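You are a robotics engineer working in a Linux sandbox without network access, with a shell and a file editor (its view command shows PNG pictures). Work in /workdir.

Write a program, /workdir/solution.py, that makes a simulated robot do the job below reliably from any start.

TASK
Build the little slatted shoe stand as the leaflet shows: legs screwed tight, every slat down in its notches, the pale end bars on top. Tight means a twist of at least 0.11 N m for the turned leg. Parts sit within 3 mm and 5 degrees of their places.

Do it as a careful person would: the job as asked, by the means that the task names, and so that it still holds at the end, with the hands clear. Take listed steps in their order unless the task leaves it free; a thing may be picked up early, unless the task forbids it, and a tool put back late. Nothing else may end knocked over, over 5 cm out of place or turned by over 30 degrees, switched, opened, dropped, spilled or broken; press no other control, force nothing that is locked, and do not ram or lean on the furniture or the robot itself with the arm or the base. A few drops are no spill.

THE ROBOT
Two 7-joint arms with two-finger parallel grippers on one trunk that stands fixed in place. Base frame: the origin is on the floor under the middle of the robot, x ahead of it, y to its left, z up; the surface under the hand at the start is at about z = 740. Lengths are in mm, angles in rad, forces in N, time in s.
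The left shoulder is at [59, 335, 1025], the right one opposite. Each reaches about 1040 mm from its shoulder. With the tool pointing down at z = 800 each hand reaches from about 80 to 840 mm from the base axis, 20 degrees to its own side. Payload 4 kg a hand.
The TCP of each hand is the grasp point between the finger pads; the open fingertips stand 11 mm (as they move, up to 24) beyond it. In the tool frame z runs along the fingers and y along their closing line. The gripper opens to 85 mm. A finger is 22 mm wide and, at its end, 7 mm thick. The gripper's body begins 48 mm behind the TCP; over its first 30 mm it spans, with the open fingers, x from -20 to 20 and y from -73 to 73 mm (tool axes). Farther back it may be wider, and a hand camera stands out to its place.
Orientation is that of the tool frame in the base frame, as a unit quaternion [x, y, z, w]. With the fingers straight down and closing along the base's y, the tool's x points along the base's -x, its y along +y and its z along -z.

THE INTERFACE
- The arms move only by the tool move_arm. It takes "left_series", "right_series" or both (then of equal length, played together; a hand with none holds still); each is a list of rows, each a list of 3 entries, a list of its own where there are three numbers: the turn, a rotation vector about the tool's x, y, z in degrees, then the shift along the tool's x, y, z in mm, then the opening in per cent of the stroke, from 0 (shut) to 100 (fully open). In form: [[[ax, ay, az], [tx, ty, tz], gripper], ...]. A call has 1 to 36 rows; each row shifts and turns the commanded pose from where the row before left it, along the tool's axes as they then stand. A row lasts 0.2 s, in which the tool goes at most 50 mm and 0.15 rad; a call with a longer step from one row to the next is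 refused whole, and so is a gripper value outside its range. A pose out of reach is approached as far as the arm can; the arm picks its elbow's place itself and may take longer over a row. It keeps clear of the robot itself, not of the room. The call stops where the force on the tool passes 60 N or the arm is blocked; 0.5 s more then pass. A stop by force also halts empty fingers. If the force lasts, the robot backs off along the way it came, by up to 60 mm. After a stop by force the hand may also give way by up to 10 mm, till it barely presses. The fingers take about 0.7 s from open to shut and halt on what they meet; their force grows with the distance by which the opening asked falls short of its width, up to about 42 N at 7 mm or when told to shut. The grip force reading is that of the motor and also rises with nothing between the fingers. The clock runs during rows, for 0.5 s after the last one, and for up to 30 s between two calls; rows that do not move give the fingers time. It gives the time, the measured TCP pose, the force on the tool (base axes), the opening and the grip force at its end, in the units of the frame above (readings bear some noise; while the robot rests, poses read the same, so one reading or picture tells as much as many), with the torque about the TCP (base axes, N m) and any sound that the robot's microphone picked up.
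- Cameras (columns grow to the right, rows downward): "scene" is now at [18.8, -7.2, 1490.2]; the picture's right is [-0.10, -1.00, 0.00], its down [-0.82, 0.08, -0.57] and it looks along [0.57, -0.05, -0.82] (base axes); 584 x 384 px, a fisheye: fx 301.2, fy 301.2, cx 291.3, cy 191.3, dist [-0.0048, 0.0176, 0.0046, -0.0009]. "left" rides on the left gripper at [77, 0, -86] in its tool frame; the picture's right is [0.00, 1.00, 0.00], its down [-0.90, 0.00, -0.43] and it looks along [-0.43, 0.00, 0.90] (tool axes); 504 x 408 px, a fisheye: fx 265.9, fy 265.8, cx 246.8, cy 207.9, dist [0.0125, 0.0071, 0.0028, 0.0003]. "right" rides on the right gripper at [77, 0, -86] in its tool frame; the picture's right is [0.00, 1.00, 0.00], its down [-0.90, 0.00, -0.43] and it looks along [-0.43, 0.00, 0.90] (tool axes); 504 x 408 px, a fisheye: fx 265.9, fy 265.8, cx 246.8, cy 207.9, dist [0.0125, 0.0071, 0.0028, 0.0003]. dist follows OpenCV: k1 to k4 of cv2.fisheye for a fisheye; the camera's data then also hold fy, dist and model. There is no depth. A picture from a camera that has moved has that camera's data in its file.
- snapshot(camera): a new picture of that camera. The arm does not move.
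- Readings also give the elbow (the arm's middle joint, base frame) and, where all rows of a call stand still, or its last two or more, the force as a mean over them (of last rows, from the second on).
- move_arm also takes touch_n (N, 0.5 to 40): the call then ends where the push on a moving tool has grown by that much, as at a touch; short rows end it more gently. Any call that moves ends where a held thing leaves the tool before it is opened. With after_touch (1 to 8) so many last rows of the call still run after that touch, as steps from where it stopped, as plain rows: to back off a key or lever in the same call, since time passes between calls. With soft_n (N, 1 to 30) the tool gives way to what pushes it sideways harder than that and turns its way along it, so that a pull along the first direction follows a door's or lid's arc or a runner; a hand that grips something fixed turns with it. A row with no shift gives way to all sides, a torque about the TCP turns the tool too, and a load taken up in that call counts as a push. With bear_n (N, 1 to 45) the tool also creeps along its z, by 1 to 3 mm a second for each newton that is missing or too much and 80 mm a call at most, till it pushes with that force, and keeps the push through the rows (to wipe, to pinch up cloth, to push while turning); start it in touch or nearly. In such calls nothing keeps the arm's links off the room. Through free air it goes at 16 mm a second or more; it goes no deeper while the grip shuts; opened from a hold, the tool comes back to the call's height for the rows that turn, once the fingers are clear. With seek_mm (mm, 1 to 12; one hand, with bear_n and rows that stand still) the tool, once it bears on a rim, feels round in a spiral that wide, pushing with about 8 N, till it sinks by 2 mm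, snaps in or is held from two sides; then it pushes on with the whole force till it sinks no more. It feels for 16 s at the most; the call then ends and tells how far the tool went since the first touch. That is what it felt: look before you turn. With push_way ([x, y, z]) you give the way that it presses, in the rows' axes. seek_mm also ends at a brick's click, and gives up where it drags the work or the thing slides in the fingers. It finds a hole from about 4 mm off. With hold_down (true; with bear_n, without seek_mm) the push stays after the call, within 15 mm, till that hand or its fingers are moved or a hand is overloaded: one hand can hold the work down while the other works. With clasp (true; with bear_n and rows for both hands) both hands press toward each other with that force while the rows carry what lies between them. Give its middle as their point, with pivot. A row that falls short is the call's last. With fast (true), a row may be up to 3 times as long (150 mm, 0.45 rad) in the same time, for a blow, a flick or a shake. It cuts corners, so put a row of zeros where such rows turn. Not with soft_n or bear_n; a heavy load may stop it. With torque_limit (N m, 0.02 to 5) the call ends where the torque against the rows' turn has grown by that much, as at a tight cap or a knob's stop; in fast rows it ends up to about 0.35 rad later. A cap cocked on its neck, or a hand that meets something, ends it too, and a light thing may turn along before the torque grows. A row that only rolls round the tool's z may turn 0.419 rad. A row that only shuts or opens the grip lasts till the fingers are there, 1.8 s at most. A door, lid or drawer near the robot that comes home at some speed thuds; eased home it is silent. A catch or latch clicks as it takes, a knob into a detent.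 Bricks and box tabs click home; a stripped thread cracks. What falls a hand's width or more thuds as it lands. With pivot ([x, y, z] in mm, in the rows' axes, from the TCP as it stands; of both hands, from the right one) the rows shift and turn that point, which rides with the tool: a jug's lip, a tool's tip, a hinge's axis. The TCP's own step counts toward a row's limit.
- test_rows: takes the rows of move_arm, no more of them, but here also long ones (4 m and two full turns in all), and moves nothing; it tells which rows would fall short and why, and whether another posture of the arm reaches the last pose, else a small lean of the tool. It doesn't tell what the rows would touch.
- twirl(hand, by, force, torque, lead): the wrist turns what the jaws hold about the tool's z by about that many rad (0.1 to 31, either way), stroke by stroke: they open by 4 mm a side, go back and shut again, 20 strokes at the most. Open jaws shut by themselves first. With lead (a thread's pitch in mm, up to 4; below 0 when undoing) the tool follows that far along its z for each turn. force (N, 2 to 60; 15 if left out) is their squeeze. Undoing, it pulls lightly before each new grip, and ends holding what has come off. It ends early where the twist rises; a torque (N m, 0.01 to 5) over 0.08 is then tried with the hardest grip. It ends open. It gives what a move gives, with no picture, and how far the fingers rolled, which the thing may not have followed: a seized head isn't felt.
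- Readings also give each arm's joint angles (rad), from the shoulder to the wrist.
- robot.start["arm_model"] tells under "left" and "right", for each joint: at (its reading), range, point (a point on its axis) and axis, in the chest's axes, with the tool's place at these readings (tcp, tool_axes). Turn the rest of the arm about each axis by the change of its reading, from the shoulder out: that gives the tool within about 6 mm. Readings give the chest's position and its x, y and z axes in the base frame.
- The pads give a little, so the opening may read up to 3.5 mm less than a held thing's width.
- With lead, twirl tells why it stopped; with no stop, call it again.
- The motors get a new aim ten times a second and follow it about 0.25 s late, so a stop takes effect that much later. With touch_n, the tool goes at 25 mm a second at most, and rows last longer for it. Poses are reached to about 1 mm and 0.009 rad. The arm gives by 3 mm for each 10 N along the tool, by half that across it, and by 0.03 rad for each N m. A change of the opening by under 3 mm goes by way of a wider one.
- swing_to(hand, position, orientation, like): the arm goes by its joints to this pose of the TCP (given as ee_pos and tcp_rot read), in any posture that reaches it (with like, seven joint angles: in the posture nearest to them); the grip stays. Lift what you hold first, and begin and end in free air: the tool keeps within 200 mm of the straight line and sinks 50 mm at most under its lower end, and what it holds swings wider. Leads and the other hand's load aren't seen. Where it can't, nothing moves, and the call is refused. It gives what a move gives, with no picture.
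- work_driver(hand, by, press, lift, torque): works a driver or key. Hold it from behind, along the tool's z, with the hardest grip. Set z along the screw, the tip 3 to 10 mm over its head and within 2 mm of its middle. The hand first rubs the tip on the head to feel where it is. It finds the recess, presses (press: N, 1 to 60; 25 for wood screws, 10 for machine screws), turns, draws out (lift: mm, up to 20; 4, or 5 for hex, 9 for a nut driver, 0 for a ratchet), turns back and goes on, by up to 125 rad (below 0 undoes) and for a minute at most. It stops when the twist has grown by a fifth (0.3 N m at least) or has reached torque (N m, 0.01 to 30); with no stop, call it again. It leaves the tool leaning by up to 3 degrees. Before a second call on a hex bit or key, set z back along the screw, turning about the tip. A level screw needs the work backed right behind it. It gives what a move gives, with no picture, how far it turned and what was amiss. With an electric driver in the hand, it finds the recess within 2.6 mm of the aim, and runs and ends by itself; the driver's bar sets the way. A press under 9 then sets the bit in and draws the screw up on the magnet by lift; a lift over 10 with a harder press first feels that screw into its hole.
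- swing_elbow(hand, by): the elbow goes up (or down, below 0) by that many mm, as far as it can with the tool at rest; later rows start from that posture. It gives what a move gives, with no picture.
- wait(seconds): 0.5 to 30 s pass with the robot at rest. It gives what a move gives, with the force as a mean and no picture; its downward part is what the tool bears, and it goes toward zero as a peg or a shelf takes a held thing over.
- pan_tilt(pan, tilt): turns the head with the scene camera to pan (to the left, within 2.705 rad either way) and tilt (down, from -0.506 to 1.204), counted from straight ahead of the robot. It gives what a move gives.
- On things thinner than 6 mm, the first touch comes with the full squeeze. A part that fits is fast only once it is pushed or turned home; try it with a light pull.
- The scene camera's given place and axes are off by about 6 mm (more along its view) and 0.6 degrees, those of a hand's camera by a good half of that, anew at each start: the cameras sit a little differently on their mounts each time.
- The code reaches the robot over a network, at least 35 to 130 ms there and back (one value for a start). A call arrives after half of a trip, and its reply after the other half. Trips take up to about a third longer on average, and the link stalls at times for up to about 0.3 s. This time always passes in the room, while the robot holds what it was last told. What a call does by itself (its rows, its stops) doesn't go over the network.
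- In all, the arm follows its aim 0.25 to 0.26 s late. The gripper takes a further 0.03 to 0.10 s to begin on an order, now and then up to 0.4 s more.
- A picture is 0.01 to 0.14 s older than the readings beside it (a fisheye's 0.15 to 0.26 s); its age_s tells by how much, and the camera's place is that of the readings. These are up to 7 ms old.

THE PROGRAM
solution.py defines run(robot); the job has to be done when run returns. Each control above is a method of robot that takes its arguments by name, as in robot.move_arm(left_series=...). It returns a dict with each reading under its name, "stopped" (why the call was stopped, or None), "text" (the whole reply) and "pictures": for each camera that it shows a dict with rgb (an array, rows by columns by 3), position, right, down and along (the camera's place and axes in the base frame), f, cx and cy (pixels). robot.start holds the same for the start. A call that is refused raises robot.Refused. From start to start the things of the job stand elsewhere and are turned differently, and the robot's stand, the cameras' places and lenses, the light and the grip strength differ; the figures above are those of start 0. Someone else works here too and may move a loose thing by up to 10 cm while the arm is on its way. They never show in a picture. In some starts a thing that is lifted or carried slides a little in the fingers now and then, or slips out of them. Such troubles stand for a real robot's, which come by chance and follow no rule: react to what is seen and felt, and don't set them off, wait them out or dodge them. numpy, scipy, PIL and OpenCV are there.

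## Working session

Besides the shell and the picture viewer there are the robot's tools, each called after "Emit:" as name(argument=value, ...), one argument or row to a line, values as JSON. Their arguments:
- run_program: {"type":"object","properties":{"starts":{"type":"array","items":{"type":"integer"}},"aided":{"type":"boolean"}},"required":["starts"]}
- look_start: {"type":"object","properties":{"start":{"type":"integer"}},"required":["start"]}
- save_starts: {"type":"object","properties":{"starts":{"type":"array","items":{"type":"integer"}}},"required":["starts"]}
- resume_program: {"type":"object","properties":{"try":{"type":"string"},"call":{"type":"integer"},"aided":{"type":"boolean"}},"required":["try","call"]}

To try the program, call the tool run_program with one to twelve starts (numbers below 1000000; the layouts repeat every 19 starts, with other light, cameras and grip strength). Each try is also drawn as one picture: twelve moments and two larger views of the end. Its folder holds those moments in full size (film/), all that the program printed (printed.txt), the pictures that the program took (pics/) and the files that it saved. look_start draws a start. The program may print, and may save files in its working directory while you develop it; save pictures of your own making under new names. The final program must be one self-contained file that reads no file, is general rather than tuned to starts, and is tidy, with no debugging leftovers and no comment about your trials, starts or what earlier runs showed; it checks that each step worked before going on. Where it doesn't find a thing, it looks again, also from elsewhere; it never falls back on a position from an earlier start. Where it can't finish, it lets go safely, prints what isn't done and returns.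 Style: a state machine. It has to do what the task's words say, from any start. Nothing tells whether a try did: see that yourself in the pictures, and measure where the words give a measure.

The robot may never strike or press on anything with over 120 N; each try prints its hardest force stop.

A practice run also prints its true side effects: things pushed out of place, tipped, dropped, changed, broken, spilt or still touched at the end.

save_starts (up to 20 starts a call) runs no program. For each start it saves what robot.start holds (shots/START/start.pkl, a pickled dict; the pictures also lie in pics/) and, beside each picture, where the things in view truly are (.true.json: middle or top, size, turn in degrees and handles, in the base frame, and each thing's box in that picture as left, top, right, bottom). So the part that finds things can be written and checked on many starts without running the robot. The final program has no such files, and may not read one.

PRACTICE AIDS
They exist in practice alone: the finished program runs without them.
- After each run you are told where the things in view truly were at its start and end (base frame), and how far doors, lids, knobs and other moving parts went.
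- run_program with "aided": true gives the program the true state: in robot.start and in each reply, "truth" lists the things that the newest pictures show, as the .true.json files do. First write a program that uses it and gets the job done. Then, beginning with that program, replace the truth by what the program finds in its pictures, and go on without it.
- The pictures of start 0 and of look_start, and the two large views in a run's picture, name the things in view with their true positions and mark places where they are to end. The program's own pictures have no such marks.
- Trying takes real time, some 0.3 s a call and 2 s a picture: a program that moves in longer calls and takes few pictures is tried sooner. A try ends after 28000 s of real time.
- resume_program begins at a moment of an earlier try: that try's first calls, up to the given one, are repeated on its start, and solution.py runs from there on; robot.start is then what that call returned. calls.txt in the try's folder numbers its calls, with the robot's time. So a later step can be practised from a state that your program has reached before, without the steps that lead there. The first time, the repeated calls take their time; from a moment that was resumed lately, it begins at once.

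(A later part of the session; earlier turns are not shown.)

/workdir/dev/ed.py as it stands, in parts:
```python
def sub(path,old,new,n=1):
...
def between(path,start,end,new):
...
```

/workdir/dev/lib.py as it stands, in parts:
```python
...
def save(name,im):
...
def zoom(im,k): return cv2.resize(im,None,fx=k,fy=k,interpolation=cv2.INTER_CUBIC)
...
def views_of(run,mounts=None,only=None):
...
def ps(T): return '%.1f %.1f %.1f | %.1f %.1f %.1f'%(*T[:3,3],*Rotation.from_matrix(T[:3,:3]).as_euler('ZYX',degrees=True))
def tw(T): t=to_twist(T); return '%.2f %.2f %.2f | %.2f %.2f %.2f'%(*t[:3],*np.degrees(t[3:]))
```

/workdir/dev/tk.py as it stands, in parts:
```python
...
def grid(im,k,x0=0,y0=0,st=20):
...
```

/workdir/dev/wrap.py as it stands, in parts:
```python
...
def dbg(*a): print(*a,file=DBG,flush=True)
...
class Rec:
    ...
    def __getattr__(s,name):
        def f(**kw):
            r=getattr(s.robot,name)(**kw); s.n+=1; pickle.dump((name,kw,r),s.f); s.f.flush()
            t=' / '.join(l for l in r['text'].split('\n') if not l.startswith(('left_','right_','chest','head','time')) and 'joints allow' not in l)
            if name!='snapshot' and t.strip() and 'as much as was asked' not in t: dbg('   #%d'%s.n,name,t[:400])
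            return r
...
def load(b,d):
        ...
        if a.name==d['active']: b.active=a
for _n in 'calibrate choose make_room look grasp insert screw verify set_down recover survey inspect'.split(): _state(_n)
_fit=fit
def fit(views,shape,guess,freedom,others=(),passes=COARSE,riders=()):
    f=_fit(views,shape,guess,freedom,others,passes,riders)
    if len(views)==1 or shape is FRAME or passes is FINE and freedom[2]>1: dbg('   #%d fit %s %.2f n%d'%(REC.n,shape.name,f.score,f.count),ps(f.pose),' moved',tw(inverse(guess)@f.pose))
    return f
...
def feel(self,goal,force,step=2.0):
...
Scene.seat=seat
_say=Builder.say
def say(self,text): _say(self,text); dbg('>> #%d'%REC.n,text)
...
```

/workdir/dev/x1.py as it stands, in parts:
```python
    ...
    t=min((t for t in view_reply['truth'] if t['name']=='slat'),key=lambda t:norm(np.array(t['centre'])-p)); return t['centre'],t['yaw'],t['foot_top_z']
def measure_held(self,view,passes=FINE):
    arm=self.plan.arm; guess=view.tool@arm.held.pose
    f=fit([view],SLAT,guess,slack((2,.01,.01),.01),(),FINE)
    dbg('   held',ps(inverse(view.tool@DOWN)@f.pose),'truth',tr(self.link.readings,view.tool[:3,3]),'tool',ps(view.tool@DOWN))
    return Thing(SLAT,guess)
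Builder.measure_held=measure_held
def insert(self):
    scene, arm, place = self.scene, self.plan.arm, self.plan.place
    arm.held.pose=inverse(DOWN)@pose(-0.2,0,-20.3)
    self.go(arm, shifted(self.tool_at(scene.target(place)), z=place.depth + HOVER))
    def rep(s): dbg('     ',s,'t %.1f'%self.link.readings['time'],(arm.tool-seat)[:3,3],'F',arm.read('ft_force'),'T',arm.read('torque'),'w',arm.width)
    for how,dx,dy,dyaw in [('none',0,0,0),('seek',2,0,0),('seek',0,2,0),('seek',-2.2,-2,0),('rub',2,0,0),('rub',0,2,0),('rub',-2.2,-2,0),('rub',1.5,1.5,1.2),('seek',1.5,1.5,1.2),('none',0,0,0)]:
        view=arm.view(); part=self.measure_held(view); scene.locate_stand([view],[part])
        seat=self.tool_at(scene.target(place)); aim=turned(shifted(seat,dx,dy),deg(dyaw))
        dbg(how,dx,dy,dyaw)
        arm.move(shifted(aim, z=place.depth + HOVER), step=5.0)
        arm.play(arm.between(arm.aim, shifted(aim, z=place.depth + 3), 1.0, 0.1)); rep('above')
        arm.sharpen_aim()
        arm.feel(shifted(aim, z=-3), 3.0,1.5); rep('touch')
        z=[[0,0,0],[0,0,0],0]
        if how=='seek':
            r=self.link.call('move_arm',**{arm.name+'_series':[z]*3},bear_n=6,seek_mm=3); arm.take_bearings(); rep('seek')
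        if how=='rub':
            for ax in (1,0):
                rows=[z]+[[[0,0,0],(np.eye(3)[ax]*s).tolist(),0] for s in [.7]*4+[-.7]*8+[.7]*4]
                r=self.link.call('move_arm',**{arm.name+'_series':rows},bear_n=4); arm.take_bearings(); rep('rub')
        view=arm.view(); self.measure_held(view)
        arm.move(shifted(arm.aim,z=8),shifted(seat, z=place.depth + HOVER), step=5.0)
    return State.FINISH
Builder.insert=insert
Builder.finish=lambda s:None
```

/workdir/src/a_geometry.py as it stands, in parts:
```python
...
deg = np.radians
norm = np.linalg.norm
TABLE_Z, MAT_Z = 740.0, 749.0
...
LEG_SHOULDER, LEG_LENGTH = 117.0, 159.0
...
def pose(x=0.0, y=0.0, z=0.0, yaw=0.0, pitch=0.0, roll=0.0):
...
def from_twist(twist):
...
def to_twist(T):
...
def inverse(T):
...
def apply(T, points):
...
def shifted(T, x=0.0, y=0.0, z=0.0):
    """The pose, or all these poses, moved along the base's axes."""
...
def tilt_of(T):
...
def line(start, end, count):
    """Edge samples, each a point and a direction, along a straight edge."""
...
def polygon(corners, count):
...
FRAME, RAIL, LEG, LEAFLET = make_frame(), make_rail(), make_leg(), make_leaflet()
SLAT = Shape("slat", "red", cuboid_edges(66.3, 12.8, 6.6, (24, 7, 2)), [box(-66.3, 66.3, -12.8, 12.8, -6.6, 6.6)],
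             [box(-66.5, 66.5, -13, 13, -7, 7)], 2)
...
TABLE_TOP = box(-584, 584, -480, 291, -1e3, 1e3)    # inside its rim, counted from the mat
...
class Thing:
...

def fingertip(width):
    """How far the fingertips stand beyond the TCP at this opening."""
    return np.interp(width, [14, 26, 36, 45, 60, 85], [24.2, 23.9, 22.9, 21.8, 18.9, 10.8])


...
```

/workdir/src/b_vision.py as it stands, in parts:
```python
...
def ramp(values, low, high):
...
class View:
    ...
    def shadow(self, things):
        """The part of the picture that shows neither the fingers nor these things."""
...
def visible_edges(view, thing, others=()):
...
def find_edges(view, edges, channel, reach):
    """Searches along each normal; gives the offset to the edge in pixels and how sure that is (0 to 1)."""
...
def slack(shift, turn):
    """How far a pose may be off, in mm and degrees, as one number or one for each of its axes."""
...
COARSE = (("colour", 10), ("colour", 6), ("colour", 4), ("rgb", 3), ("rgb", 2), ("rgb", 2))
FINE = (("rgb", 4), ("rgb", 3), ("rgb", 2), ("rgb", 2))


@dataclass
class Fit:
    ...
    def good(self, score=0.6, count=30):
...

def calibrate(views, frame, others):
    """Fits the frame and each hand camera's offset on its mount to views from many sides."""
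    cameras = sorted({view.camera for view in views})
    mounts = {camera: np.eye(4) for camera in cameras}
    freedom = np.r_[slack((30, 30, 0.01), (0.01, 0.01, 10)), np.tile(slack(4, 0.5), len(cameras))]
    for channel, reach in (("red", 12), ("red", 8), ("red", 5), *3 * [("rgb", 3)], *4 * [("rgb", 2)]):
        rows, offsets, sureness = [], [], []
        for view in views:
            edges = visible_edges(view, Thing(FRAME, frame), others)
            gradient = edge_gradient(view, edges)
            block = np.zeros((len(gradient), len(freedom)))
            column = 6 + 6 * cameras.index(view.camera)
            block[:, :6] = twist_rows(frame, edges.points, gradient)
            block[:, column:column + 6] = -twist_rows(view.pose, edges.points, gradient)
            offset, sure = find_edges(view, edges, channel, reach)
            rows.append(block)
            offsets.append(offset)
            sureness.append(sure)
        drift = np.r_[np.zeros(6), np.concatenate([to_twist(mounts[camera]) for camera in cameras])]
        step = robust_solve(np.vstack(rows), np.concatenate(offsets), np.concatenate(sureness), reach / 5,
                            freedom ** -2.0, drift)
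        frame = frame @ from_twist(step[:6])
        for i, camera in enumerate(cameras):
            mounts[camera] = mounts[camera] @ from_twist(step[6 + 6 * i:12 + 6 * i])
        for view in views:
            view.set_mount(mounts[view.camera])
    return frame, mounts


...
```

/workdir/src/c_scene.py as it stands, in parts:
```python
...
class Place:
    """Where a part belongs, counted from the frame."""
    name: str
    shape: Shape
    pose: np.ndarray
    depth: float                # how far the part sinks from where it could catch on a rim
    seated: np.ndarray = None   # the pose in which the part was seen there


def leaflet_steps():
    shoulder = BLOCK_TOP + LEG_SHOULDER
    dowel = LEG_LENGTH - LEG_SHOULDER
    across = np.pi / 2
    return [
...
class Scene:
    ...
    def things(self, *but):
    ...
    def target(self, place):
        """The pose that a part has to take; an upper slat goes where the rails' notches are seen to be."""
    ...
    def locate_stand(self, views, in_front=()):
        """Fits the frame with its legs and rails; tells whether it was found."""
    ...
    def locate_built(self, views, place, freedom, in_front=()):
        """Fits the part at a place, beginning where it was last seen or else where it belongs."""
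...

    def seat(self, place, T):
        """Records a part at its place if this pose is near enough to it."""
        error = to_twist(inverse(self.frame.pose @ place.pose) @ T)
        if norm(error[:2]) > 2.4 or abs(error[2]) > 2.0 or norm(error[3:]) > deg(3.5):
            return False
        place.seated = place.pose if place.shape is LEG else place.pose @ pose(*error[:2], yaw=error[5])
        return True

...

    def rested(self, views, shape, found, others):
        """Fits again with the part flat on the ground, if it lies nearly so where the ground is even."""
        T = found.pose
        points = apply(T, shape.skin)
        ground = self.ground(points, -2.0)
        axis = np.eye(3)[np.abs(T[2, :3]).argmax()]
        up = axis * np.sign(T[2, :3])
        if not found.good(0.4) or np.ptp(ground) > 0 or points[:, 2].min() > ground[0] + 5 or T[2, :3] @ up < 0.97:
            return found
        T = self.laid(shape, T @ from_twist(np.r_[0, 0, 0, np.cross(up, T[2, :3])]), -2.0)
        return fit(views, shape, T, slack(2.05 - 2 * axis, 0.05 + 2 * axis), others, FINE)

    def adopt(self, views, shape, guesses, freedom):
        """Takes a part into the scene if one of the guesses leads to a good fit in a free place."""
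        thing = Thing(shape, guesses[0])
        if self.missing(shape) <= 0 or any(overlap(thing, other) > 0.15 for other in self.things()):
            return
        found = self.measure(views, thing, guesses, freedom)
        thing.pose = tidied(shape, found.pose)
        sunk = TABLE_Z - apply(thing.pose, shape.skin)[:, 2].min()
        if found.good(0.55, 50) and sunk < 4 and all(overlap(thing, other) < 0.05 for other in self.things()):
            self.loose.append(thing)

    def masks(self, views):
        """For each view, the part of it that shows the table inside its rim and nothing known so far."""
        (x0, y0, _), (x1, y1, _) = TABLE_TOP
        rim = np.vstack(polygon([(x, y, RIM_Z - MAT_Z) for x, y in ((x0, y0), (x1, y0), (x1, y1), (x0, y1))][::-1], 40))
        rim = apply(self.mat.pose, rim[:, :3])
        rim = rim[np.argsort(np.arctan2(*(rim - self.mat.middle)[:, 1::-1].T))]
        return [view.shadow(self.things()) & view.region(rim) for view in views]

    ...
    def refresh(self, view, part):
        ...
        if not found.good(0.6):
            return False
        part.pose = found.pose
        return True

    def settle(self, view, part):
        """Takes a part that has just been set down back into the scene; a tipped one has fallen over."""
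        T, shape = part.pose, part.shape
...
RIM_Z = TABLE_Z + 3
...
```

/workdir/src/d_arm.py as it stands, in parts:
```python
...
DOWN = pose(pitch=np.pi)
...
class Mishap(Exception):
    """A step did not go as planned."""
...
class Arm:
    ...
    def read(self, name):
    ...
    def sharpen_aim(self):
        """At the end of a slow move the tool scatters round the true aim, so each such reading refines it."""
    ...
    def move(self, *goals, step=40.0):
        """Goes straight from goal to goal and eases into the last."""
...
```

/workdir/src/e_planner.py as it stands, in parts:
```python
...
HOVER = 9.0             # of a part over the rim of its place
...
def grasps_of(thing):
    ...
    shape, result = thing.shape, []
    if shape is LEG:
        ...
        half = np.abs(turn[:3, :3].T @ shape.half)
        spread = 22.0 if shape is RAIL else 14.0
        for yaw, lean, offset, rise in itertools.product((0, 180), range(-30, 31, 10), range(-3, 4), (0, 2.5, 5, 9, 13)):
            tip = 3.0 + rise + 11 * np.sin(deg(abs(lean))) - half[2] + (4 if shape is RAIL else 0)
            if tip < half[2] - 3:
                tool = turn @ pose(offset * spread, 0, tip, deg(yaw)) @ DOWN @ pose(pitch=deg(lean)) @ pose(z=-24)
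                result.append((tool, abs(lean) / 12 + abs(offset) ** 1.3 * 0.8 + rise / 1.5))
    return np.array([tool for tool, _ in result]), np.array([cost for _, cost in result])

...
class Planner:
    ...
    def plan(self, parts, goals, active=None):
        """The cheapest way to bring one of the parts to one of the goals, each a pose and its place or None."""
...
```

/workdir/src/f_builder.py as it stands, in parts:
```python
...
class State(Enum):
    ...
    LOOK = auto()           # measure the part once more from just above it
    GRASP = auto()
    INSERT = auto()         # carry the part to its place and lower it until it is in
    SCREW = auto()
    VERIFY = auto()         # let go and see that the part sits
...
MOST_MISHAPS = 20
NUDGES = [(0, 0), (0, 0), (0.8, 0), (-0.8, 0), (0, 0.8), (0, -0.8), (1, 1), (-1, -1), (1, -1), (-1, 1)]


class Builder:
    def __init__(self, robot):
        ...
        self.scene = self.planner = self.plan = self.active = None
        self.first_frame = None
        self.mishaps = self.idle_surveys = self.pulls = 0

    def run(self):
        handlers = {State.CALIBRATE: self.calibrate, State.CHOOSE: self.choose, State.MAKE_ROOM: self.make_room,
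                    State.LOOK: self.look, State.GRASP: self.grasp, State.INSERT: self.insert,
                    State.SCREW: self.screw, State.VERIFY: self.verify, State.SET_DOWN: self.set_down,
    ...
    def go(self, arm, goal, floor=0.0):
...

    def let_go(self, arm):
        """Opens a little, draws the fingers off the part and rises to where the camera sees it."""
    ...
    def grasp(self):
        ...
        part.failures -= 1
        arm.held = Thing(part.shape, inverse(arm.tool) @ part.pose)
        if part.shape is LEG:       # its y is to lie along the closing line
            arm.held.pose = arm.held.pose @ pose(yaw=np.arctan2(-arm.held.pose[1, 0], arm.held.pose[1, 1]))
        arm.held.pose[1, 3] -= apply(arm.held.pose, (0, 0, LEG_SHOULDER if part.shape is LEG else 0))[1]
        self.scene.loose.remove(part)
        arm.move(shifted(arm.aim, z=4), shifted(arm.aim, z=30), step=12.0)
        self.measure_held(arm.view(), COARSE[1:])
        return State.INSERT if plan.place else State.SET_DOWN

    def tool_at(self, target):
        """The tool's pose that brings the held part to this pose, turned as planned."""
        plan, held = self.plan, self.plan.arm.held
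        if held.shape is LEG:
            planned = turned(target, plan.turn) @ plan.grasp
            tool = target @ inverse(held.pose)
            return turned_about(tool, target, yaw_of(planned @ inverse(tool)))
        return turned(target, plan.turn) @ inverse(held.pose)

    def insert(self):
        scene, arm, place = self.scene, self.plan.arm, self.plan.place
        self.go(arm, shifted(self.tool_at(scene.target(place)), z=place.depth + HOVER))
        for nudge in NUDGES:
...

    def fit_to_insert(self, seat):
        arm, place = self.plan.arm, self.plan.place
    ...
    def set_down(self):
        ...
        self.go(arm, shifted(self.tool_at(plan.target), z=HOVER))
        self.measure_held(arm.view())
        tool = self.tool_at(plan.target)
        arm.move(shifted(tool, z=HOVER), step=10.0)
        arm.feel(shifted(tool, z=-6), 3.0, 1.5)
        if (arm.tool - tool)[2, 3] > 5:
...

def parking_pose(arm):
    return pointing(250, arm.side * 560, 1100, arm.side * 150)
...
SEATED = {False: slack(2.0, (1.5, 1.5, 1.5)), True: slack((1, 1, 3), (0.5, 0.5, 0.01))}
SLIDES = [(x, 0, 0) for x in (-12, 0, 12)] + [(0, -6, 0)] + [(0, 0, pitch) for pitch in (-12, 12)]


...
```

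```bash
cd /workdir/dev; python - <<'EOF'
from ed import *
between('c','''        (x0, y0, _), (x1, y1, _) = TABLE_TOP''','''        return [view.shadow(self.things()) & view''','''        corners = [(*TABLE_TOP[ends, [0, 1]], RIM_Z - MAT_Z) for ends in ([0, 0], [1, 0], [1, 1], [0, 1])]
        rim = apply(self.mat.pose, np.vstack(polygon(corners, 40)[::-1])[:, :3])
''')
between('c','''    def rested(self''','''    def adopt(self''','''    def rested(self, views, shape, found, others):
        """Fits again with the part flat, if it lies nearly so and its middle is over the highest ground under it."""
        T = found.pose
        points = apply(T, shape.skin)
        ground, level = self.ground(points, -2.0), self.ground(apply(T, shape.centre), -2.0)
        axis = np.eye(3)[np.abs(T[2, :3]).argmax()]
        up = axis * np.sign(T[2, :3])
        if not found.good(0.4):
            return found
        if ground.max() > level or points[:, 2].min() > level + 5 or T[2, :3] @ up < 0.97:
            sunk = np.clip((ground - points[:, 2]).max() - 0.5, 0, 3)
            return Fit(shifted(T, z=sunk), found.score, found.count)
        T = T @ from_twist(np.r_[0, 0, 0, np.cross(up, T[2, :3])])
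        T = shifted(T, z=level - apply(T, shape.skin)[:, 2].min())
        return fit(views, shape, T, slack(2.05 - 2 * axis, 0.05 + 2 * axis), others, FINE)

''')
sub('e','''        spread = 22.0 if shape is RAIL else 14.0
        for yaw, lean, offset, rise in itertools.product((0, 180), range(-30, 31, 10), range(-3, 4), (0, 2.5, 5, 9, 13)):
            tip = 3.0 + rise + 11 * np.sin(deg(abs(lean))) - half[2] + (4 if shape is RAIL else 0)
            if tip < half[2] - 3:
                tool = turn @ pose(offset * spread, 0, tip, deg(yaw)) @ DOWN @ pose(pitch=deg(lean)) @ pose(z=-24)
                result.append((tool, abs(lean) / 12 + abs(offset) ** 1.3 * 0.8 + rise / 1.5))
''','''        spread = 22.0 if shape is RAIL else 12.0
        for yaw, lean, offset, rise in itertools.product((0, 180), range(-30, 31, 10), range(-3, 4), (0, 2.5, 5, 9, 13)):
            tip = 3.0 + rise + 11 * np.sin(deg(abs(lean))) - half[2] + (4 if shape is RAIL else 0)
            if tip < half[2] - 3:
                tool = turn @ pose(offset * spread, 0, tip, deg(yaw)) @ DOWN @ pose(pitch=deg(lean)) @ pose(z=-24)
                sees_end_face = shape is SLAT and abs(apply(tool, CAMERA)[0]) > half[0]
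                result.append((tool, abs(lean) / 12 + abs(offset) ** 1.3 * 0.7 + rise / 1.5 + 1.5 * sees_end_face))
''')
sub('a','''def fingertip(width):''','''CAMERA = (77.0, 0.0, -86.0)     # in the tool frame


def fingertip(width):''')
between('f','''    def measure_held(self''','''    def let_go(self''','''    def measure_held(self, view, over_mat=False):
        """Finds how the part lies in the fingers, where it can slide and turn about their closing line."""
        arm = self.plan.arm
        shape, guess = arm.held.shape, view.tool @ arm.held.pose
        closing, along = np.round(np.abs(arm.held.pose[1, :3])), np.eye(3)[shape.half.argmax()]
        across = 1 - closing - along

        def freedom(slide, sink, turn):
            return slack(slide * along + sink * across + 0.01, turn * closing + 0.01)

        def searched(slides, sinks, turns):
            starts = (guess @ from_twist(np.r_[slide * along + sink * across, deg(turn) * closing])
                      for slide, sink, turn in itertools.product(slides, sinks, turns))
            return max((fit([view], shape, start, freedom(4, 0.5 + np.ptp(sinks) / 3, 1 + np.ptp(turns) / 8), (), WIDE)
                        for start in starts), key=lambda each: each.score)

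        found = fit([view], shape, guess, freedom(0.5, 2, 1.5) if shape is LEG else freedom(1.5, 0.3, 1), (), FINE)
        if not found.good(0.7):
            found = max(found, searched(range(-56, 57, 4), [0], [0]), key=lambda each: each.score)
        if not found.good(0.65):
            found = max(found, searched(range(-40, 41, 8), (-5, 0, 5), range(-24, 25, 8)), key=lambda each: each.score)
        if not found.good(0.5):
            raise Mishap(f"the {shape.name} isn't seen in the {arm.name} hand")
        change = to_twist(inverse(guess) @ found.pose)
        if shape is SLAT and norm(change[3:]) < deg(0.8) and abs(change[:3] @ across) < 0.8:
            slide = change[:3] @ along
            found.pose = guess @ pose(*along * slide * (over_mat or abs(slide) > 1.3))
            if over_mat:        # there its outline tells more than the edges that its rounded corners show
                found = fit([view], shape, found.pose, freedom(1, 0, 0), (), (("colour", 4), ("colour", 2)))
        arm.held.pose = inverse(view.tool) @ found.pose
        return Thing(shape, found.pose)

''')
sub('b','''FINE = (("rgb", 4), ("rgb", 3), ("rgb", 2), ("rgb", 2))
''','''FINE = (("rgb", 4), ("rgb", 3), ("rgb", 2), ("rgb", 2))
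WIDE = (("rgb", 8), ("rgb", 5), ("rgb", 3), ("rgb", 2))
''')
sub('f','''        arm.held = Thing(part.shape, inverse(arm.tool) @ part.pose)
        if part.shape is LEG:       # its y is to lie along the closing line
            arm.held.pose = arm.held.pose @ pose(yaw=np.arctan2(-arm.held.pose[1, 0], arm.held.pose[1, 1]))
        arm.held.pose[1, 3] -= apply(arm.held.pose, (0, 0, LEG_SHOULDER if part.shape is LEG else 0))[1]
''','''        arm.held = Thing(part.shape, clamped(part.shape, inverse(arm.tool) @ part.pose))
''')
sub('f','''        self.measure_held(arm.view(), COARSE[1:])
''','''        self.measure_held(arm.view(), over_mat=True)
''')
sub('f','''def parking_pose(arm):''','''def clamped(shape, T):
    """A part's pose in the tool frame once the fingers have squared and centred it."""
    if shape is LEG:
        T = T @ pose(yaw=np.arctan2(-T[1, 0], T[1, 1]))
    nearest = np.abs(T[1, :3]).argmax()
    axis = T[:3, nearest] * np.sign(T[1, nearest])
    T = from_twist(np.r_[0, 0, 0, np.cross(axis, (0, 1, 0))]) @ T
    return shifted(T, y=-T[1, 3])


class Aim:
    """Where a place may truly be, counted from where it is seen; each miss rules out a patch."""

    STEP = 0.2

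    def __init__(self, play):
        self.play = play
        self.grid = np.stack(np.meshgrid(*2 * [np.arange(-20, 21) * self.STEP]), -1)
        distance = norm(self.grid, axis=-1)
        self.belief = np.exp(-0.5 * (distance / 0.5) ** 2) + 0.03 * np.exp(-0.5 * (distance / 1.5) ** 2)

    def best(self):
        chance = cv2.GaussianBlur(self.belief, (0, 0), 0.7 * self.play / self.STEP, borderType=cv2.BORDER_CONSTANT)
        return self.grid[np.unravel_index(chance.argmax(), chance.shape)]

    def missed_at(self, offset):
        self.belief *= 0.05 + ramp(np.abs(self.grid - offset).max(-1), self.play - 0.4, self.play + 0.3)


def parking_pose(arm):''')
between('f','''    def insert(self):''','''    def fit_to_insert''','''    def insert(self):
        scene, arm, place = self.scene, self.plan.arm, self.plan.place
        self.go(arm, shifted(self.tool_at(scene.target(place)), z=place.depth + HOVER))
        aim = Aim(place.play)
        for _ in range(MOST_TRIES):
            view = arm.view()
            part = self.measure_held(view)
            if not scene.locate_stand([view], [part]):
                raise Mishap("the stand isn't where it was")
            scene.locate_rails([view], [part])
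            seat = self.tool_at(scene.target(place))
            if not self.fit_to_insert(seat):
                raise Mishap(f"the {place.shape.name} has slid too far in the fingers")
            goal = shifted(seat, *aim.best())
            if self.lower(arm, place, goal):
                return State.SCREW if place.shape is LEG else State.VERIFY
            aim.missed_at((arm.tool - seat)[:2, 3])
            arm.move(shifted(arm.aim, z=goal[2, 3] + place.depth + HOVER - arm.aim[2, 3]), step=5.0)
        self.plan.part.failures += 1
        raise Mishap(f"{place.name} doesn't go in")

    def lower(self, arm, place, goal):
        """Lowers the part gently, presses it home once it has entered, and tells whether it is down."""
        def height():
            return (arm.tool - goal)[2, 3]

        arm.move(shifted(goal, z=place.depth + HOVER), step=5.0)
        arm.play(arm.between(arm.aim, shifted(goal, z=place.depth + 3), 1.0, 0.1))
        arm.sharpen_aim()
        arm.feel(shifted(goal, z=-3), 3.0 if place.shape is SLAT else 5.0, 1.5 if place.shape is SLAT else 2.0)
        if place.shape is LEG:
            return height() < place.depth - 4
        if 1.3 < height() < place.depth - (1.6 if place.shape is SLAT else 5.0):
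            arm.feel(shifted(goal, z=-5), 10.0, 1.5)
        return height() < 1.3

''')
sub('f','''NUDGES = [(0, 0), (0, 0), (0.8, 0), (-0.8, 0), (0, 0.8), (0, -0.8), (1, 1), (-1, -1), (1, -1), (-1, 1)]
''','''MOST_TRIES = 8              # to get a part into its place, before it is taken anew
''')
sub('f','''SLIDES = [(x, 0, 0) for x in (-12, 0, 12)] + [(0, -6, 0)] + [(0, 0, pitch) for pitch in (-12, 12)]
''','')
sub('c','''    def seat(self, place, T):''','''    def locate_rails(self, views, in_front):
        """Follows the rails, which have a little play on their dowels."""
        for place in self.places:
            if place.shape is RAIL and place.seated is not None:
                found = self.locate_built(views, place, slack((0.7, 0.7, 0.3), (0.3, 0.1, 0.3)), in_front)
                if found.good(0.6, 60):
                    self.seat(place, found.pose)

    def seat(self, place, T):''')
sub('c','''    seated: np.ndarray = None   # the pose in which the part was seen there
''','''    seated: np.ndarray = None   # the pose in which the part was seen there

    @property
    def play(self):
        """How far the part may be off and still go in."""
        return 0.9 if self.shape is SLAT else 1.6
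''')
EOF
python - <<'EOF'
s=open('/workdir/dev/wrap.py').read()
s=s.replace("    if len(views)==1 or shape is FRAME or passes is FINE and freedom[2]>1: dbg(","    if passes is not WIDE and (len(views)==1 and freedom[0]!=0.1 or shape is FRAME and len(views)>1): dbg(")
s=s.replace("_say=Builder.say","""_held=Builder.measure_held
def held(self,view,over_mat=False):
    a=self.plan.arm; before=a.held.pose
    try: r=_held(self,view,over_mat)
    finally:
        tr=self.link.readings.get('truth') or []; m=view.tool@a.held.pose@pose(*a.held.shape.centre)
        t=min(tr,key=lambda t:norm(np.array(t['centre'])-m[:3,3]),default=None)
        dbg('   held',ps(DOWN@a.held.pose),'change',tw(inverse(before)@a.held.pose),'mid',m[:3,3],'truth',t and (t['centre'],t['yaw'],t['foot_top_z']))
    return r
Builder.measure_held=held
_say=Builder.say""")
open('/workdir/dev/wrap.py','w').write(s)
EOF
cat > a10.py <<'EOF'
from lib import *
F,m=pickle.load(open('cal007.pkl','rb'))
class A: pass
b=Builder.__new__(Builder); b.plan=A(); b.plan.arm=a=A(); a.name='left'
for run,ks,dz in (('007',[57,59,64,109,111],-20.3),('008',[8,10,14,16,23,30,37,45,53,61],-20.9)):
    V,_=views_of(run,m,ks)
    for k in ks:
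        if k in (57,109,8): a.held=Thing(SLAT,DOWN@pose(0,0,dz if k!=109 else -21.6))
        t0=time.time()
        try: b.measure_held(V[k],k in (57,109,8)); print(run,k,ps(DOWN@a.held.pose),'%.1f s'%(time.time()-t0))
        except Mishap as e: print(run,k,e)
EOF
OMP_NUM_THREADS=1 timeout 280 python a10.py
```

```text
007 57 1.5 -0.0 -20.3 | 0.0 0.0 0.0 0.0 s
007 59 1.5 -0.0 -20.3 | 0.0 0.0 0.0 0.4 s
007 64 -0.6 -0.0 -20.6 | 0.0 -0.9 0.0 0.3 s
007 109 34.8 -0.0 -21.7 | -0.0 -21.2 0.0 2.4 s
007 111 34.8 -0.0 -21.7 | -0.0 -21.2 0.0 0.2 s
008 8 -0.4 -0.0 -20.9 | 0.0 0.0 0.0 0.0 s
008 10 -2.3 -0.0 -20.9 | 0.0 0.0 0.0 0.4 s
008 14 -2.3 -0.0 -20.9 | 0.0 0.0 0.0 0.4 s
008 16 -2.2 -0.0 -21.2 | 0.0 -0.8 0.0 0.3 s
008 23 -6.5 -0.0 -20.6 | 0.0 -3.3 0.0 0.3 s
008 30 -6.5 -0.0 -20.6 | 0.0 -3.3 0.0 0.0 s
008 37 -6.1 -0.0 -20.8 | 0.0 -2.3 0.0 0.0 s
008 45 -7.8 -0.0 -20.8 | 0.0 -3.4 0.0 0.0 s
008 53 -7.8 -0.0 -20.8 | 0.0 -3.4 0.0 0.0 s
008 61 -7.8 -0.0 -20.8 | 0.0 -3.4 0.0 0.0 s
```

```bash
cd /workdir/dev; cat > a11.py <<'EOF'
from lib import *
F,m=pickle.load(open('cal007.pkl','rb'))
ims=[]
for run,k,x,dz in (('007',57,0.7,-20.3),('007',109,32.3,-21.6),('008',8,-1.35,-20.9),('007',51,0,0),('007',103,0,0)):
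    V,_=views_of(run,m,[k]); v=V[k]
    T=v.tool@DOWN@pose(x,0,dz) if dz else pose(388.9,38 if k==51 else 170,756)
    e=visible_edges(v,Thing(SLAT,T)); off,sure=find_edges(v,e,'red',6); loc=apply(inverse(T),e.points)
    o2,s2=find_edges(v,e,'rgb',4)
    for name,sel in (('left',(loc[:,1]>12.7)&e.lengthwise),('right',(loc[:,1]<-12.7)&e.lengthwise),('near',(loc[:,0]<-66)&(abs(loc[:,1])<12)),('far',loc[:,0]>66)):
        sel=sel&(e.inward!=0)
        print(run,k,name,'out by',np.round(-off[sel]*e.inward[sel],1),'rgb',np.round(-o2[sel]*e.inward[sel],1))
    ims.append(zoom(v.maps['red'][80:380,170:330],2.5))
save('m.png',np.hstack(ims))
EOF
OMP_NUM_THREADS=1 timeout 280 python a11.py
```

```text
007 57 left out by [-1.2 -1.2 -0.7 -1.  -0.7 -1.4 -1.4 -1.9 -0.9 -0.9 -1.1  0.3 -1.   2.3 -1.3 -1. ] rgb [-1.9 -1.9 -1.7 -1.8 -1.3 -1.5 -1.1 -1.3 -0.4 -0.2 -0.  -1.8 -1.2  0.   0.3  0.4]
007 57 right out by [ 1.9  2.1  1.9  1.8  1.6  1.   0.8  0.5 -0.3 -0.2  0.4  0.1  0.3  0.8  0.3] rgb [ 2.1  2.   1.9  1.8  1.5  1.5  1.2  0.9  0.4  0.5 -1.5 -1.4  0.5  0.9  0.3]
007 57 near out by [-2.4 -1.9 -1.9 -2.  -2.  -1.8 -1.8] rgb [0.2 0.2 0.3 0.3 0.3 0.4 0.5]
007 57 far out by [6.  1.  0.9 6.  6.  6.  6. ] rgb [0.2 0.2 0.1 0.1 0.2 0.1 0.1]
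007 109 left out by [-0.7 -0.9 -1.7 -1.3 -1.5 -1.8 -2.1 -1.6 -1.4 -1.8 -1.7 -1.9] rgb [-0.9 -0.7 -1.2 -1.3 -1.1 -1.1 -1.4 -1.2 -1.   0.7  1.  -1.1]
007 109 right out by [ 0.4  0.2  0.7  1.1  2.2  3.1  0.2  5.8 -2.2 -0.   0.6] rgb [ 0.6  0.6 -0.5 -0.4  0.7  1.7  2.3  2.2  2.1  2.4  3.3]
007 109 near out by [-0.9 -1.  -1.  -0.9 -0.7 -0.7 -0.6] rgb [-0.1 -0.4 -0.3 -0.3 -0.2 -0.4 -0.2]
007 109 far out by [] rgb []
008 8 left out by [-0.5 -0.2 -0.1  0.1  0.2 -0.4 -1.  -1.7 -1.7 -0.7 -1.  -1.1 -0.6  1.9  2.8 -6. ] rgb [-1.4 -0.8 -0.9 -0.3 -3.2 -0.4 -0.8 -0.5 -0.7 -0.   0.2 -1.9 -1.5 -0.6  0.3  0. ]
008 8 right out by [ 1.1  1.4  1.3  1.   0.7  0.8  0.4  0.  -0.1 -0.3 -0.4  0.   0.5  0.3  0.  -0.2] rgb [ 1.   1.3  1.1  1.   1.1  0.8  0.8  0.4  0.6  0.2  0.4 -1.8 -1.3  0.1  0.5  0.8]
008 8 near out by [-2.3 -2.2 -2.4 -2.2 -2.1 -2.2 -2. ] rgb [0.4 0.3 0.4 0.4 0.5 0.4 0.5]
008 8 far out by [ 0.6  6.   6.   6.   6.  -1.1  6. ] rgb [0.5 0.4 0.5 0.4 0.4 0.3 0.3]
007 51 left out by [-0.7 -0.7 -0.6 -0.9 -0.7 -1.4 -1.3 -1.4 -1.  -0.7 -0.5 -0.1 -0.   0.2 -0.4 -0.1 -0.1 -0.5 -0.4 -1.  -0.9 -1.2 -1.2 -1.1] rgb [-0.3 -0.3 -0.1 -0.1  0.   0.   0.2  0.1  0.2  0.4  0.5  0.3 -2.  -1.7 -1.6 -1.6 -1.7 -1.9 -1.8  0.2  0.4  0.5  0.5  0.1]
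007 51 right out by [ 0.7  0.7  0.7  0.7  0.7  0.7 -1.   1.   0.1  0.5  0.6  0.7  0.9  1.1  1.5  1.4  1.4  0.7  0.6  0.2  0.5  0.3  0.4 -0. ] rgb [ 1.3 -0.8 -0.7 -0.7 -0.6 -0.9 -1.  -0.9 -0.9 -0.8 -0.8 -0.8 -1.  -0.9 -0.7 -0.6 -0.5 -0.6 -0.8 -1.2 -1.4  0.6  0.6  0.8]
007 51 near out by [-0.5 -0.5 -0.4 -0.1 -0.3 -0.1 -0.3] rgb [-0.1 -0.3 -0.2  0.3  0.5  0.5  0.4]
007 51 far out by [-0.1 -0.  -0.3 -0.5 -0.6 -0.4 -0.1] rgb [ 0.2 -0.1 -0.5 -0.4 -0.7 -0.7  0. ]
007 103 left out by [-0.8 -0.8 -0.6 -0.5 -0.5 -0.3 -0.4 -0.7 -0.8 -1.9 -1.5 -1.5 -1.2 -1.3 -1.2 -1.3 -1.8 -0.7 -1.2 -1.  -0.5 -0.9 -0.7 -0.7] rgb [-0.4 -2.3 -0.4 -0.2 -2.5 -2.3 -2.2 -0.3 -0.2 -0.   0.  -2.3 -2.2 -2.1 -2.1  0.2 -2.2 -2.2 -2.2 -2.1 -2.   0.2  0.3  0.1]
007 103 right out by [ 1.1  1.1  1.   1.   1.2  1.3  1.2  0.6  0.1  0.9  1.3  1.1  1.6  1.2  1.3  1.5  1.   0.9  0.4  0.2  0.   0.4 -0.8  0.8] rgb [-0.4 -0.3 -0.5 -0.6 -0.5 -0.3 -0.5 -0.6 -0.4 -0.2 -0.1 -0.3 -0.5 -0.5 -0.3 -0.2 -0.1 -0.3 -0.7 -0.7 -0.6 -0.6 -0.7  1.5]
007 103 near out by [-1.  -0.9 -1.  -1.  -0.9 -1.  -1. ] rgb [-0.3 -0.1 -0.2 -0.3 -0.1 -0.3 -0.1]
007 103 far out by [-0.6 -0.5 -0.4 -0.7 -0.8 -0.9 -0.7] rgb [0.3 0.1 0.2 0.7 0.5 0.4 0.1]
```

View /workdir/view/m.png

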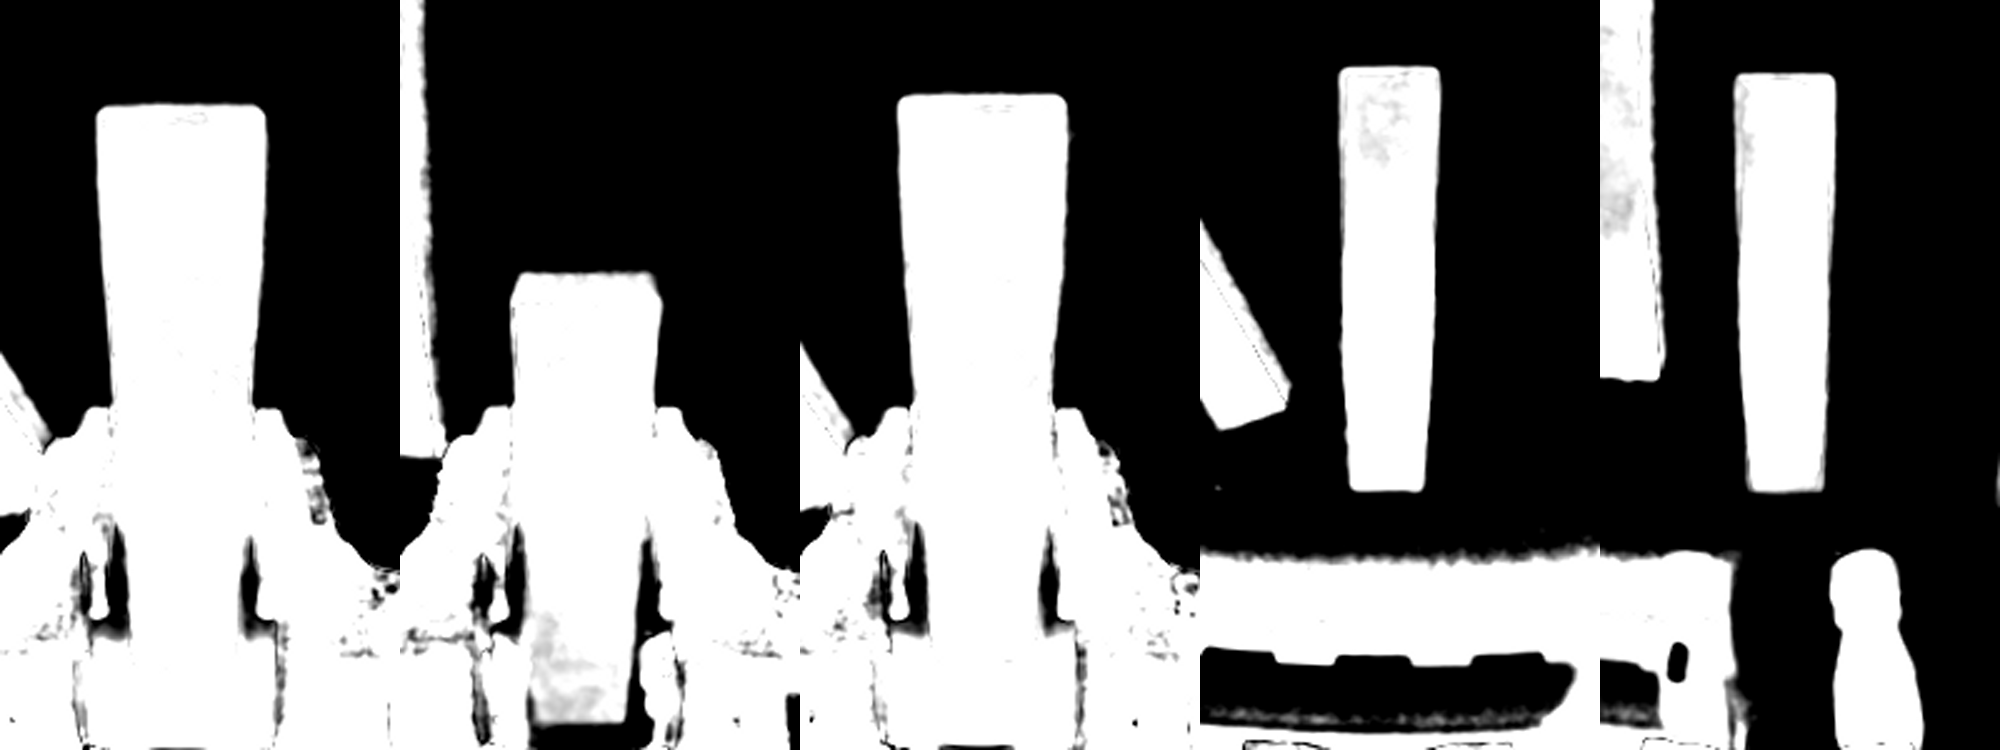

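```bash
cd /workdir/dev; cat > a12.py <<'EOF'
from lib import *
F,m=pickle.load(open('cal007.pkl','rb'))
for run,ks,x,dz in (('007',[57,59,64],0.7,-20.3),('007',[109,111],32.3,-21.6),('008',[8,10,14,16,23,30,37,45,53,61],-1.35,-20.9)):
    V,_=views_of(run,m,ks)
    for k in ks:
        v=V[k]; s=''
        for dx in (0,-2,2,-5,5,-15,15):
            T=v.tool@DOWN@pose(x+dx,0,dz)
            f=fit([v],SLAT,T,slack((1,0.4,0.3),(0.01,1,0.4)),(),FINE); e=to_twist(inverse(v.tool@DOWN@pose(x,0,dz))@f.pose)
            s+='  %.2f(%4.1f %4.1f)'%(f.score,e[0],np.degrees(e[4]))
        print(run,k,s)
EOF
OMP_NUM_THREADS=1 timeout 280 python a12.py
```

```text
007 57   0.83(-0.1 -0.1)  0.74(-1.5 -0.8)  0.83( 0.8  0.4)  0.40(-5.1 -0.1)  0.71( 2.7  1.3)  0.37(-15.0  0.0)  0.47(14.9 -0.1)
007 59   0.68(-0.5 -0.3)  0.72(-1.6 -0.7)  0.60( 2.8  0.2)  0.36(-6.3  0.1)  0.53( 4.4  0.6)  0.24(-14.9  0.1)  0.40(15.3 -0.1)
007 64   0.64(-0.1  0.1)  0.73(-1.3 -0.6)  0.55( 0.8 -0.0)  0.48(-5.8 -2.7)  0.41( 5.2 -0.3)  0.24(-15.0  0.2)  0.40(15.5 -0.0)
007 109   0.74( 0.2 -0.3)  0.41(-1.6 -0.0)  0.76( 0.5 -0.6)  0.60(-4.9 -0.2)  0.51( 5.8  0.2)  0.34(-15.0 -0.2)  0.48(15.0 -0.0)
007 111   0.73( 0.5 -0.3)  0.20(-2.4 -0.0)  0.69( 0.7 -0.5)  0.54(-4.8 -0.1)  0.67( 3.9 -0.8)  0.29(-14.9 -0.0)  0.50(14.9 -0.1)
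008 8   0.85(-0.2 -0.4)  0.62(-1.1 -0.7)  0.87( 1.0  0.3)  0.44(-4.9 -0.1)  0.65( 2.7  1.2)  0.37(-15.0  0.1)  0.44(15.4  0.1)
008 10   0.66( 0.2  0.2)  0.76(-1.0 -0.7)  0.70( 2.5  0.8)  0.31(-5.5 -0.1)  0.47( 4.5 -0.2)  0.31(-15.4  0.2)  0.42(15.6 -0.1)
008 14   0.71(-0.3 -0.4)  0.59(-1.0 -0.9)  0.65( 2.4  1.0)  0.36(-5.2  0.4)  0.42( 4.4  0.7)  0.28(-15.4  0.2)  0.35(15.6 -0.1)
008 16   0.65( 0.4  0.4)  0.74(-1.0 -0.5)  0.67( 2.4  0.8)  0.39(-5.5 -0.5)  0.48( 4.4 -0.3)  0.29(-15.5  0.3)  0.38(15.5 -0.1)
008 23   0.74( 1.0  0.1)  0.60(-0.2 -0.6)  0.68( 2.5  0.8)  0.56(-4.8  0.3)  0.52( 4.6 -0.0)  0.29(-15.1  0.4)  0.45(15.3  0.2)
008 30   0.74( 0.8 -0.0)  0.69(-0.4 -0.9)  0.74( 2.4  0.7)  0.61(-5.2  0.3)  0.53( 4.2  1.5)  0.30(-15.0  0.2)  0.39(15.5  0.2)
008 37   0.62( 0.1  0.9)  0.50(-1.2  0.2)  0.71( 1.3  1.7)  0.77(-4.8 -2.0)  0.58( 3.5  0.3)  0.25(-15.0 -0.1)  0.39(14.8  0.7)
008 45   0.66( 0.0  0.5)  0.53(-1.3 -0.1)  0.68( 1.4  1.1)  0.65(-6.6 -2.5)  0.45( 5.2  0.2)  0.24(-14.8 -0.2)  0.37(14.9  0.9)
008 53   0.70( 0.2  0.7)  0.52(-1.2 -0.0)  0.65( 1.9 -0.8)  0.56(-5.8 -2.4)  0.51( 5.4  0.8)  0.25(-14.8 -0.1)  0.38(14.8  0.8)
008 61   0.67(-0.0  0.8)  0.55(-1.6 -0.4)  0.64( 1.6 -0.1)  0.44(-3.9 -1.6)  0.48( 5.2  0.7)  0.29(-15.2  0.0)  0.40(14.6  0.9)
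```

```bash
cd /workdir/dev; python - <<'EOF'
from ed import *
between('f','''    def measure_held(self''','''    def let_go(self''','''''')
sub('b','''WIDE = (("rgb", 8), ("rgb", 5), ("rgb", 3), ("rgb", 2))
''','''OUTLINE = (("colour", 4), ("colour", 2))
''')
sub('b','''def calibrate(views''','''class Grip:
    """A part in the fingers, as one view shows it. It can slide, sink and turn about their closing line."""

    def __init__(self, view, held):
        self.view, self.shape, self.guess = view, held.shape, view.tool @ held.pose
        self.closing, self.along = np.round(np.abs(held.pose[1, :3])), np.eye(3)[held.shape.half.argmax()]
        self.across = 1 - self.closing - self.along

    def fit(self, start, slide, sink, turn, passes):
        shifts = slide * self.along + sink * self.across + 0.4 * self.closing
        turns = turn * self.closing + 0.4 * self.across + 0.01 * self.along
        return fit([self.view], self.shape, start, slack(shifts + 0.01, turns + 0.01), (), passes)

    def search(self, slides, sinks, turns):
        pivot = pose(*apply(inverse(self.guess) @ self.view.tool, (0, 0, 18)))
        starts = (self.guess @ pivot @ from_twist(np.r_[slide * self.along + sink * self.across, deg(turn) * self.closing])
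                  @ inverse(pivot) for slide, sink, turn in itertools.product(slides, sinks, turns))
        return max((self.fit(start, 4, 0.4 + np.ptp(sinks) / 3, 0.4 + np.ptp(turns) / 10, COARSE) for start in starts),
                   key=lambda each: each.score)

    def as_before(self):
        return self.fit(self.guess, 1, 0.5, 1, FINE).good(0.5)

    def measure(self):
        """Fits the part against the mat; searches only as far as needed."""
        found = self.fit(self.guess, *((0.5, 2, 1.5) if self.shape is LEG else (3, 0.3, 0.3)), COARSE[1:])
        for enough, *ranges in ((0.68, range(-54, 55, 6), [0], [0]), (0.62, range(-40, 41, 10), (-5, 0, 5), range(-24, 25, 8))):
            if not found.good(enough):
                found = max(found, self.search(*ranges), key=lambda each: each.score)
        if self.shape is SLAT and abs(apply(inverse(found.pose), self.view.eye)[0]) < SLAT.half[0] + 2:
            found.pose = self.fit(found.pose, 1, 0, 0, OUTLINE).pose    # its rounded edges each show as two
        return found


def calibrate(views''')
sub('c','''        part.pose = found.pose
        return True
''','''        part.pose = found.pose
        if part.shape is SLAT and tilt_of(part.pose) < deg(5):      # its rounded edges each show as two
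            part.pose = fit([view], SLAT, part.pose, slack((1, 1, 0.01), (0.01, 0.01, 1)), self.things(part), OUTLINE).pose
        return True
''')
sub('f','''        arm.move(shifted(arm.aim, z=4), shifted(arm.aim, z=30), step=12.0)
        self.measure_held(arm.view(), over_mat=True)
        return State.INSERT if plan.place else State.SET_DOWN
''','''        arm.move(shifted(arm.aim, z=4), shifted(arm.aim, z=30), step=12.0)
        self.lifted, self.measurements = arm.aim, 0
        return State.MEASURE

    def measure(self):
        arm = self.plan.arm
        if self.measurements:
            self.go(arm, self.lifted)
        self.measurements += 1
        view = arm.view()
        found = Grip(view, arm.held).measure()
        if not found.good(0.5):
            raise Mishap(f"the {arm.held.shape.name} isn't seen in the {arm.name} hand")
        arm.held.pose = clamped(arm.held.shape, inverse(view.tool) @ found.pose)
        return State.INSERT if self.plan.place else State.SET_DOWN
''')
sub('f','''        for _ in range(MOST_TRIES):
            view = arm.view()
            part = self.measure_held(view)
''','''        for _ in range(MOST_TRIES):
            view = arm.view()
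            if self.measurements < MOST_MEASUREMENTS and not Grip(view, arm.held).as_before():
                return State.MEASURE
            part = Thing(place.shape, view.tool @ arm.held.pose)
''')
sub('f','''        self.plan.part.failures += 1
        raise Mishap(f"{place.name} doesn't go in")''','''        if self.measurements < MOST_MEASUREMENTS:
            return State.MEASURE
        self.plan.part.failures += 1
        raise Mishap(f"{place.name} doesn't go in")''')
sub('f','''MOST_TRIES = 8              # to get a part into its place, before it is taken anew
''','''MOST_TRIES = 5              # to get a part into its place, before it is measured again
MOST_MEASUREMENTS = 3       # of a part in the fingers, before it is taken anew
''')
sub('f','''        self.measure_held(arm.view())
        tool = self.tool_at(plan.target)
        arm.move(shifted(tool, z=HOVER), step=10.0)
        arm.feel(''','''        tool = self.tool_at(plan.target)
        arm.feel(''')
sub('f','''    GRASP = auto()
''','''    GRASP = auto()
    MEASURE = auto()        # find how the part lies in the fingers
''')
sub('f','State.GRASP: self.grasp, ','State.GRASP: self.grasp, State.MEASURE: self.measure, ')
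sub('f','''        self.first_frame = None
        self.mishaps = self.idle_surveys = self.pulls = 0''','''        self.first_frame = self.lifted = None
        self.mishaps = self.idle_surveys = self.pulls = self.measurements = 0''')
s=open('/workdir/dev/wrap.py').read()
a=s.index('_held=Builder.measure_held'); b=s.index('_say=Builder.say')
s=s[:a]+'''def near_truth(p):
    t=min(REC.truth or [],key=lambda t:norm(np.array(t['centre'])-p),default=None)
    return t and (t['centre'],t['yaw'],t['foot_top_z'])
def _g(name):
    f=getattr(Grip,name)
    def g(self):
        global QUIET
        QUIET=True; r=f(self); T=r.pose if name=='measure' else self.guess; m=apply(T,self.shape.centre)
        sc=r.score if name=='measure' else self.fit(self.guess,1,.5,1,FINE).score; QUIET=False
        dbg('   #%d'%REC.n,name,'%.2f'%sc,ps(DOWN@inverse(self.view.tool)@T),'change',tw(inverse(self.guess)@T),'mid',m,'truth',near_truth(m))
        return r
    setattr(Grip,name,g)
_g('measure'); _g('as_before'); QUIET=False
'''+s[b:]
s=s.replace('if passes is not WIDE and','if not QUIET and').replace("s.n=0\n","s.n=0; s.truth=None\n").replace("s.n+=1; pickle","s.n+=1; s.truth=r.get('truth',s.truth); pickle").replace("grasp insert","grasp measure insert")
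open('/workdir/dev/wrap.py','w').write(s)
EOF
cat > a10.py <<'EOF'
from lib import *
F,m=pickle.load(open('cal007.pkl','rb'))
for run,ks,dz in (('007',[57,109,111],-20.3),('008',[8],-20.9)):
    V,_=views_of(run,m,ks)
    for k in ks:
        t0=time.time(); f=Grip(V[k],Thing(SLAT,DOWN@pose(0,0,dz if k<100 else -21.6))).measure()
        print(run,k,ps(DOWN@inverse(V[k].tool)@f.pose),'%.2f'%f.score,'%.1f s'%(time.time()-t0))
EOF
OMP_NUM_THREADS=1 timeout 280 python a10.py; cd ..; dev/build.sh
```

```text
007 57 1.5 -0.4 -20.4 | 0.3 0.2 0.0 0.83 0.0 s
007 109 32.5 -0.6 -21.6 | -0.3 -0.1 0.0 0.75 0.4 s
007 111 32.8 -0.8 -21.7 | -0.4 -0.1 0.0 0.71 0.4 s
008 8 -0.4 -0.2 -20.9 | 0.1 0.2 0.0 0.89 0.0 s
```

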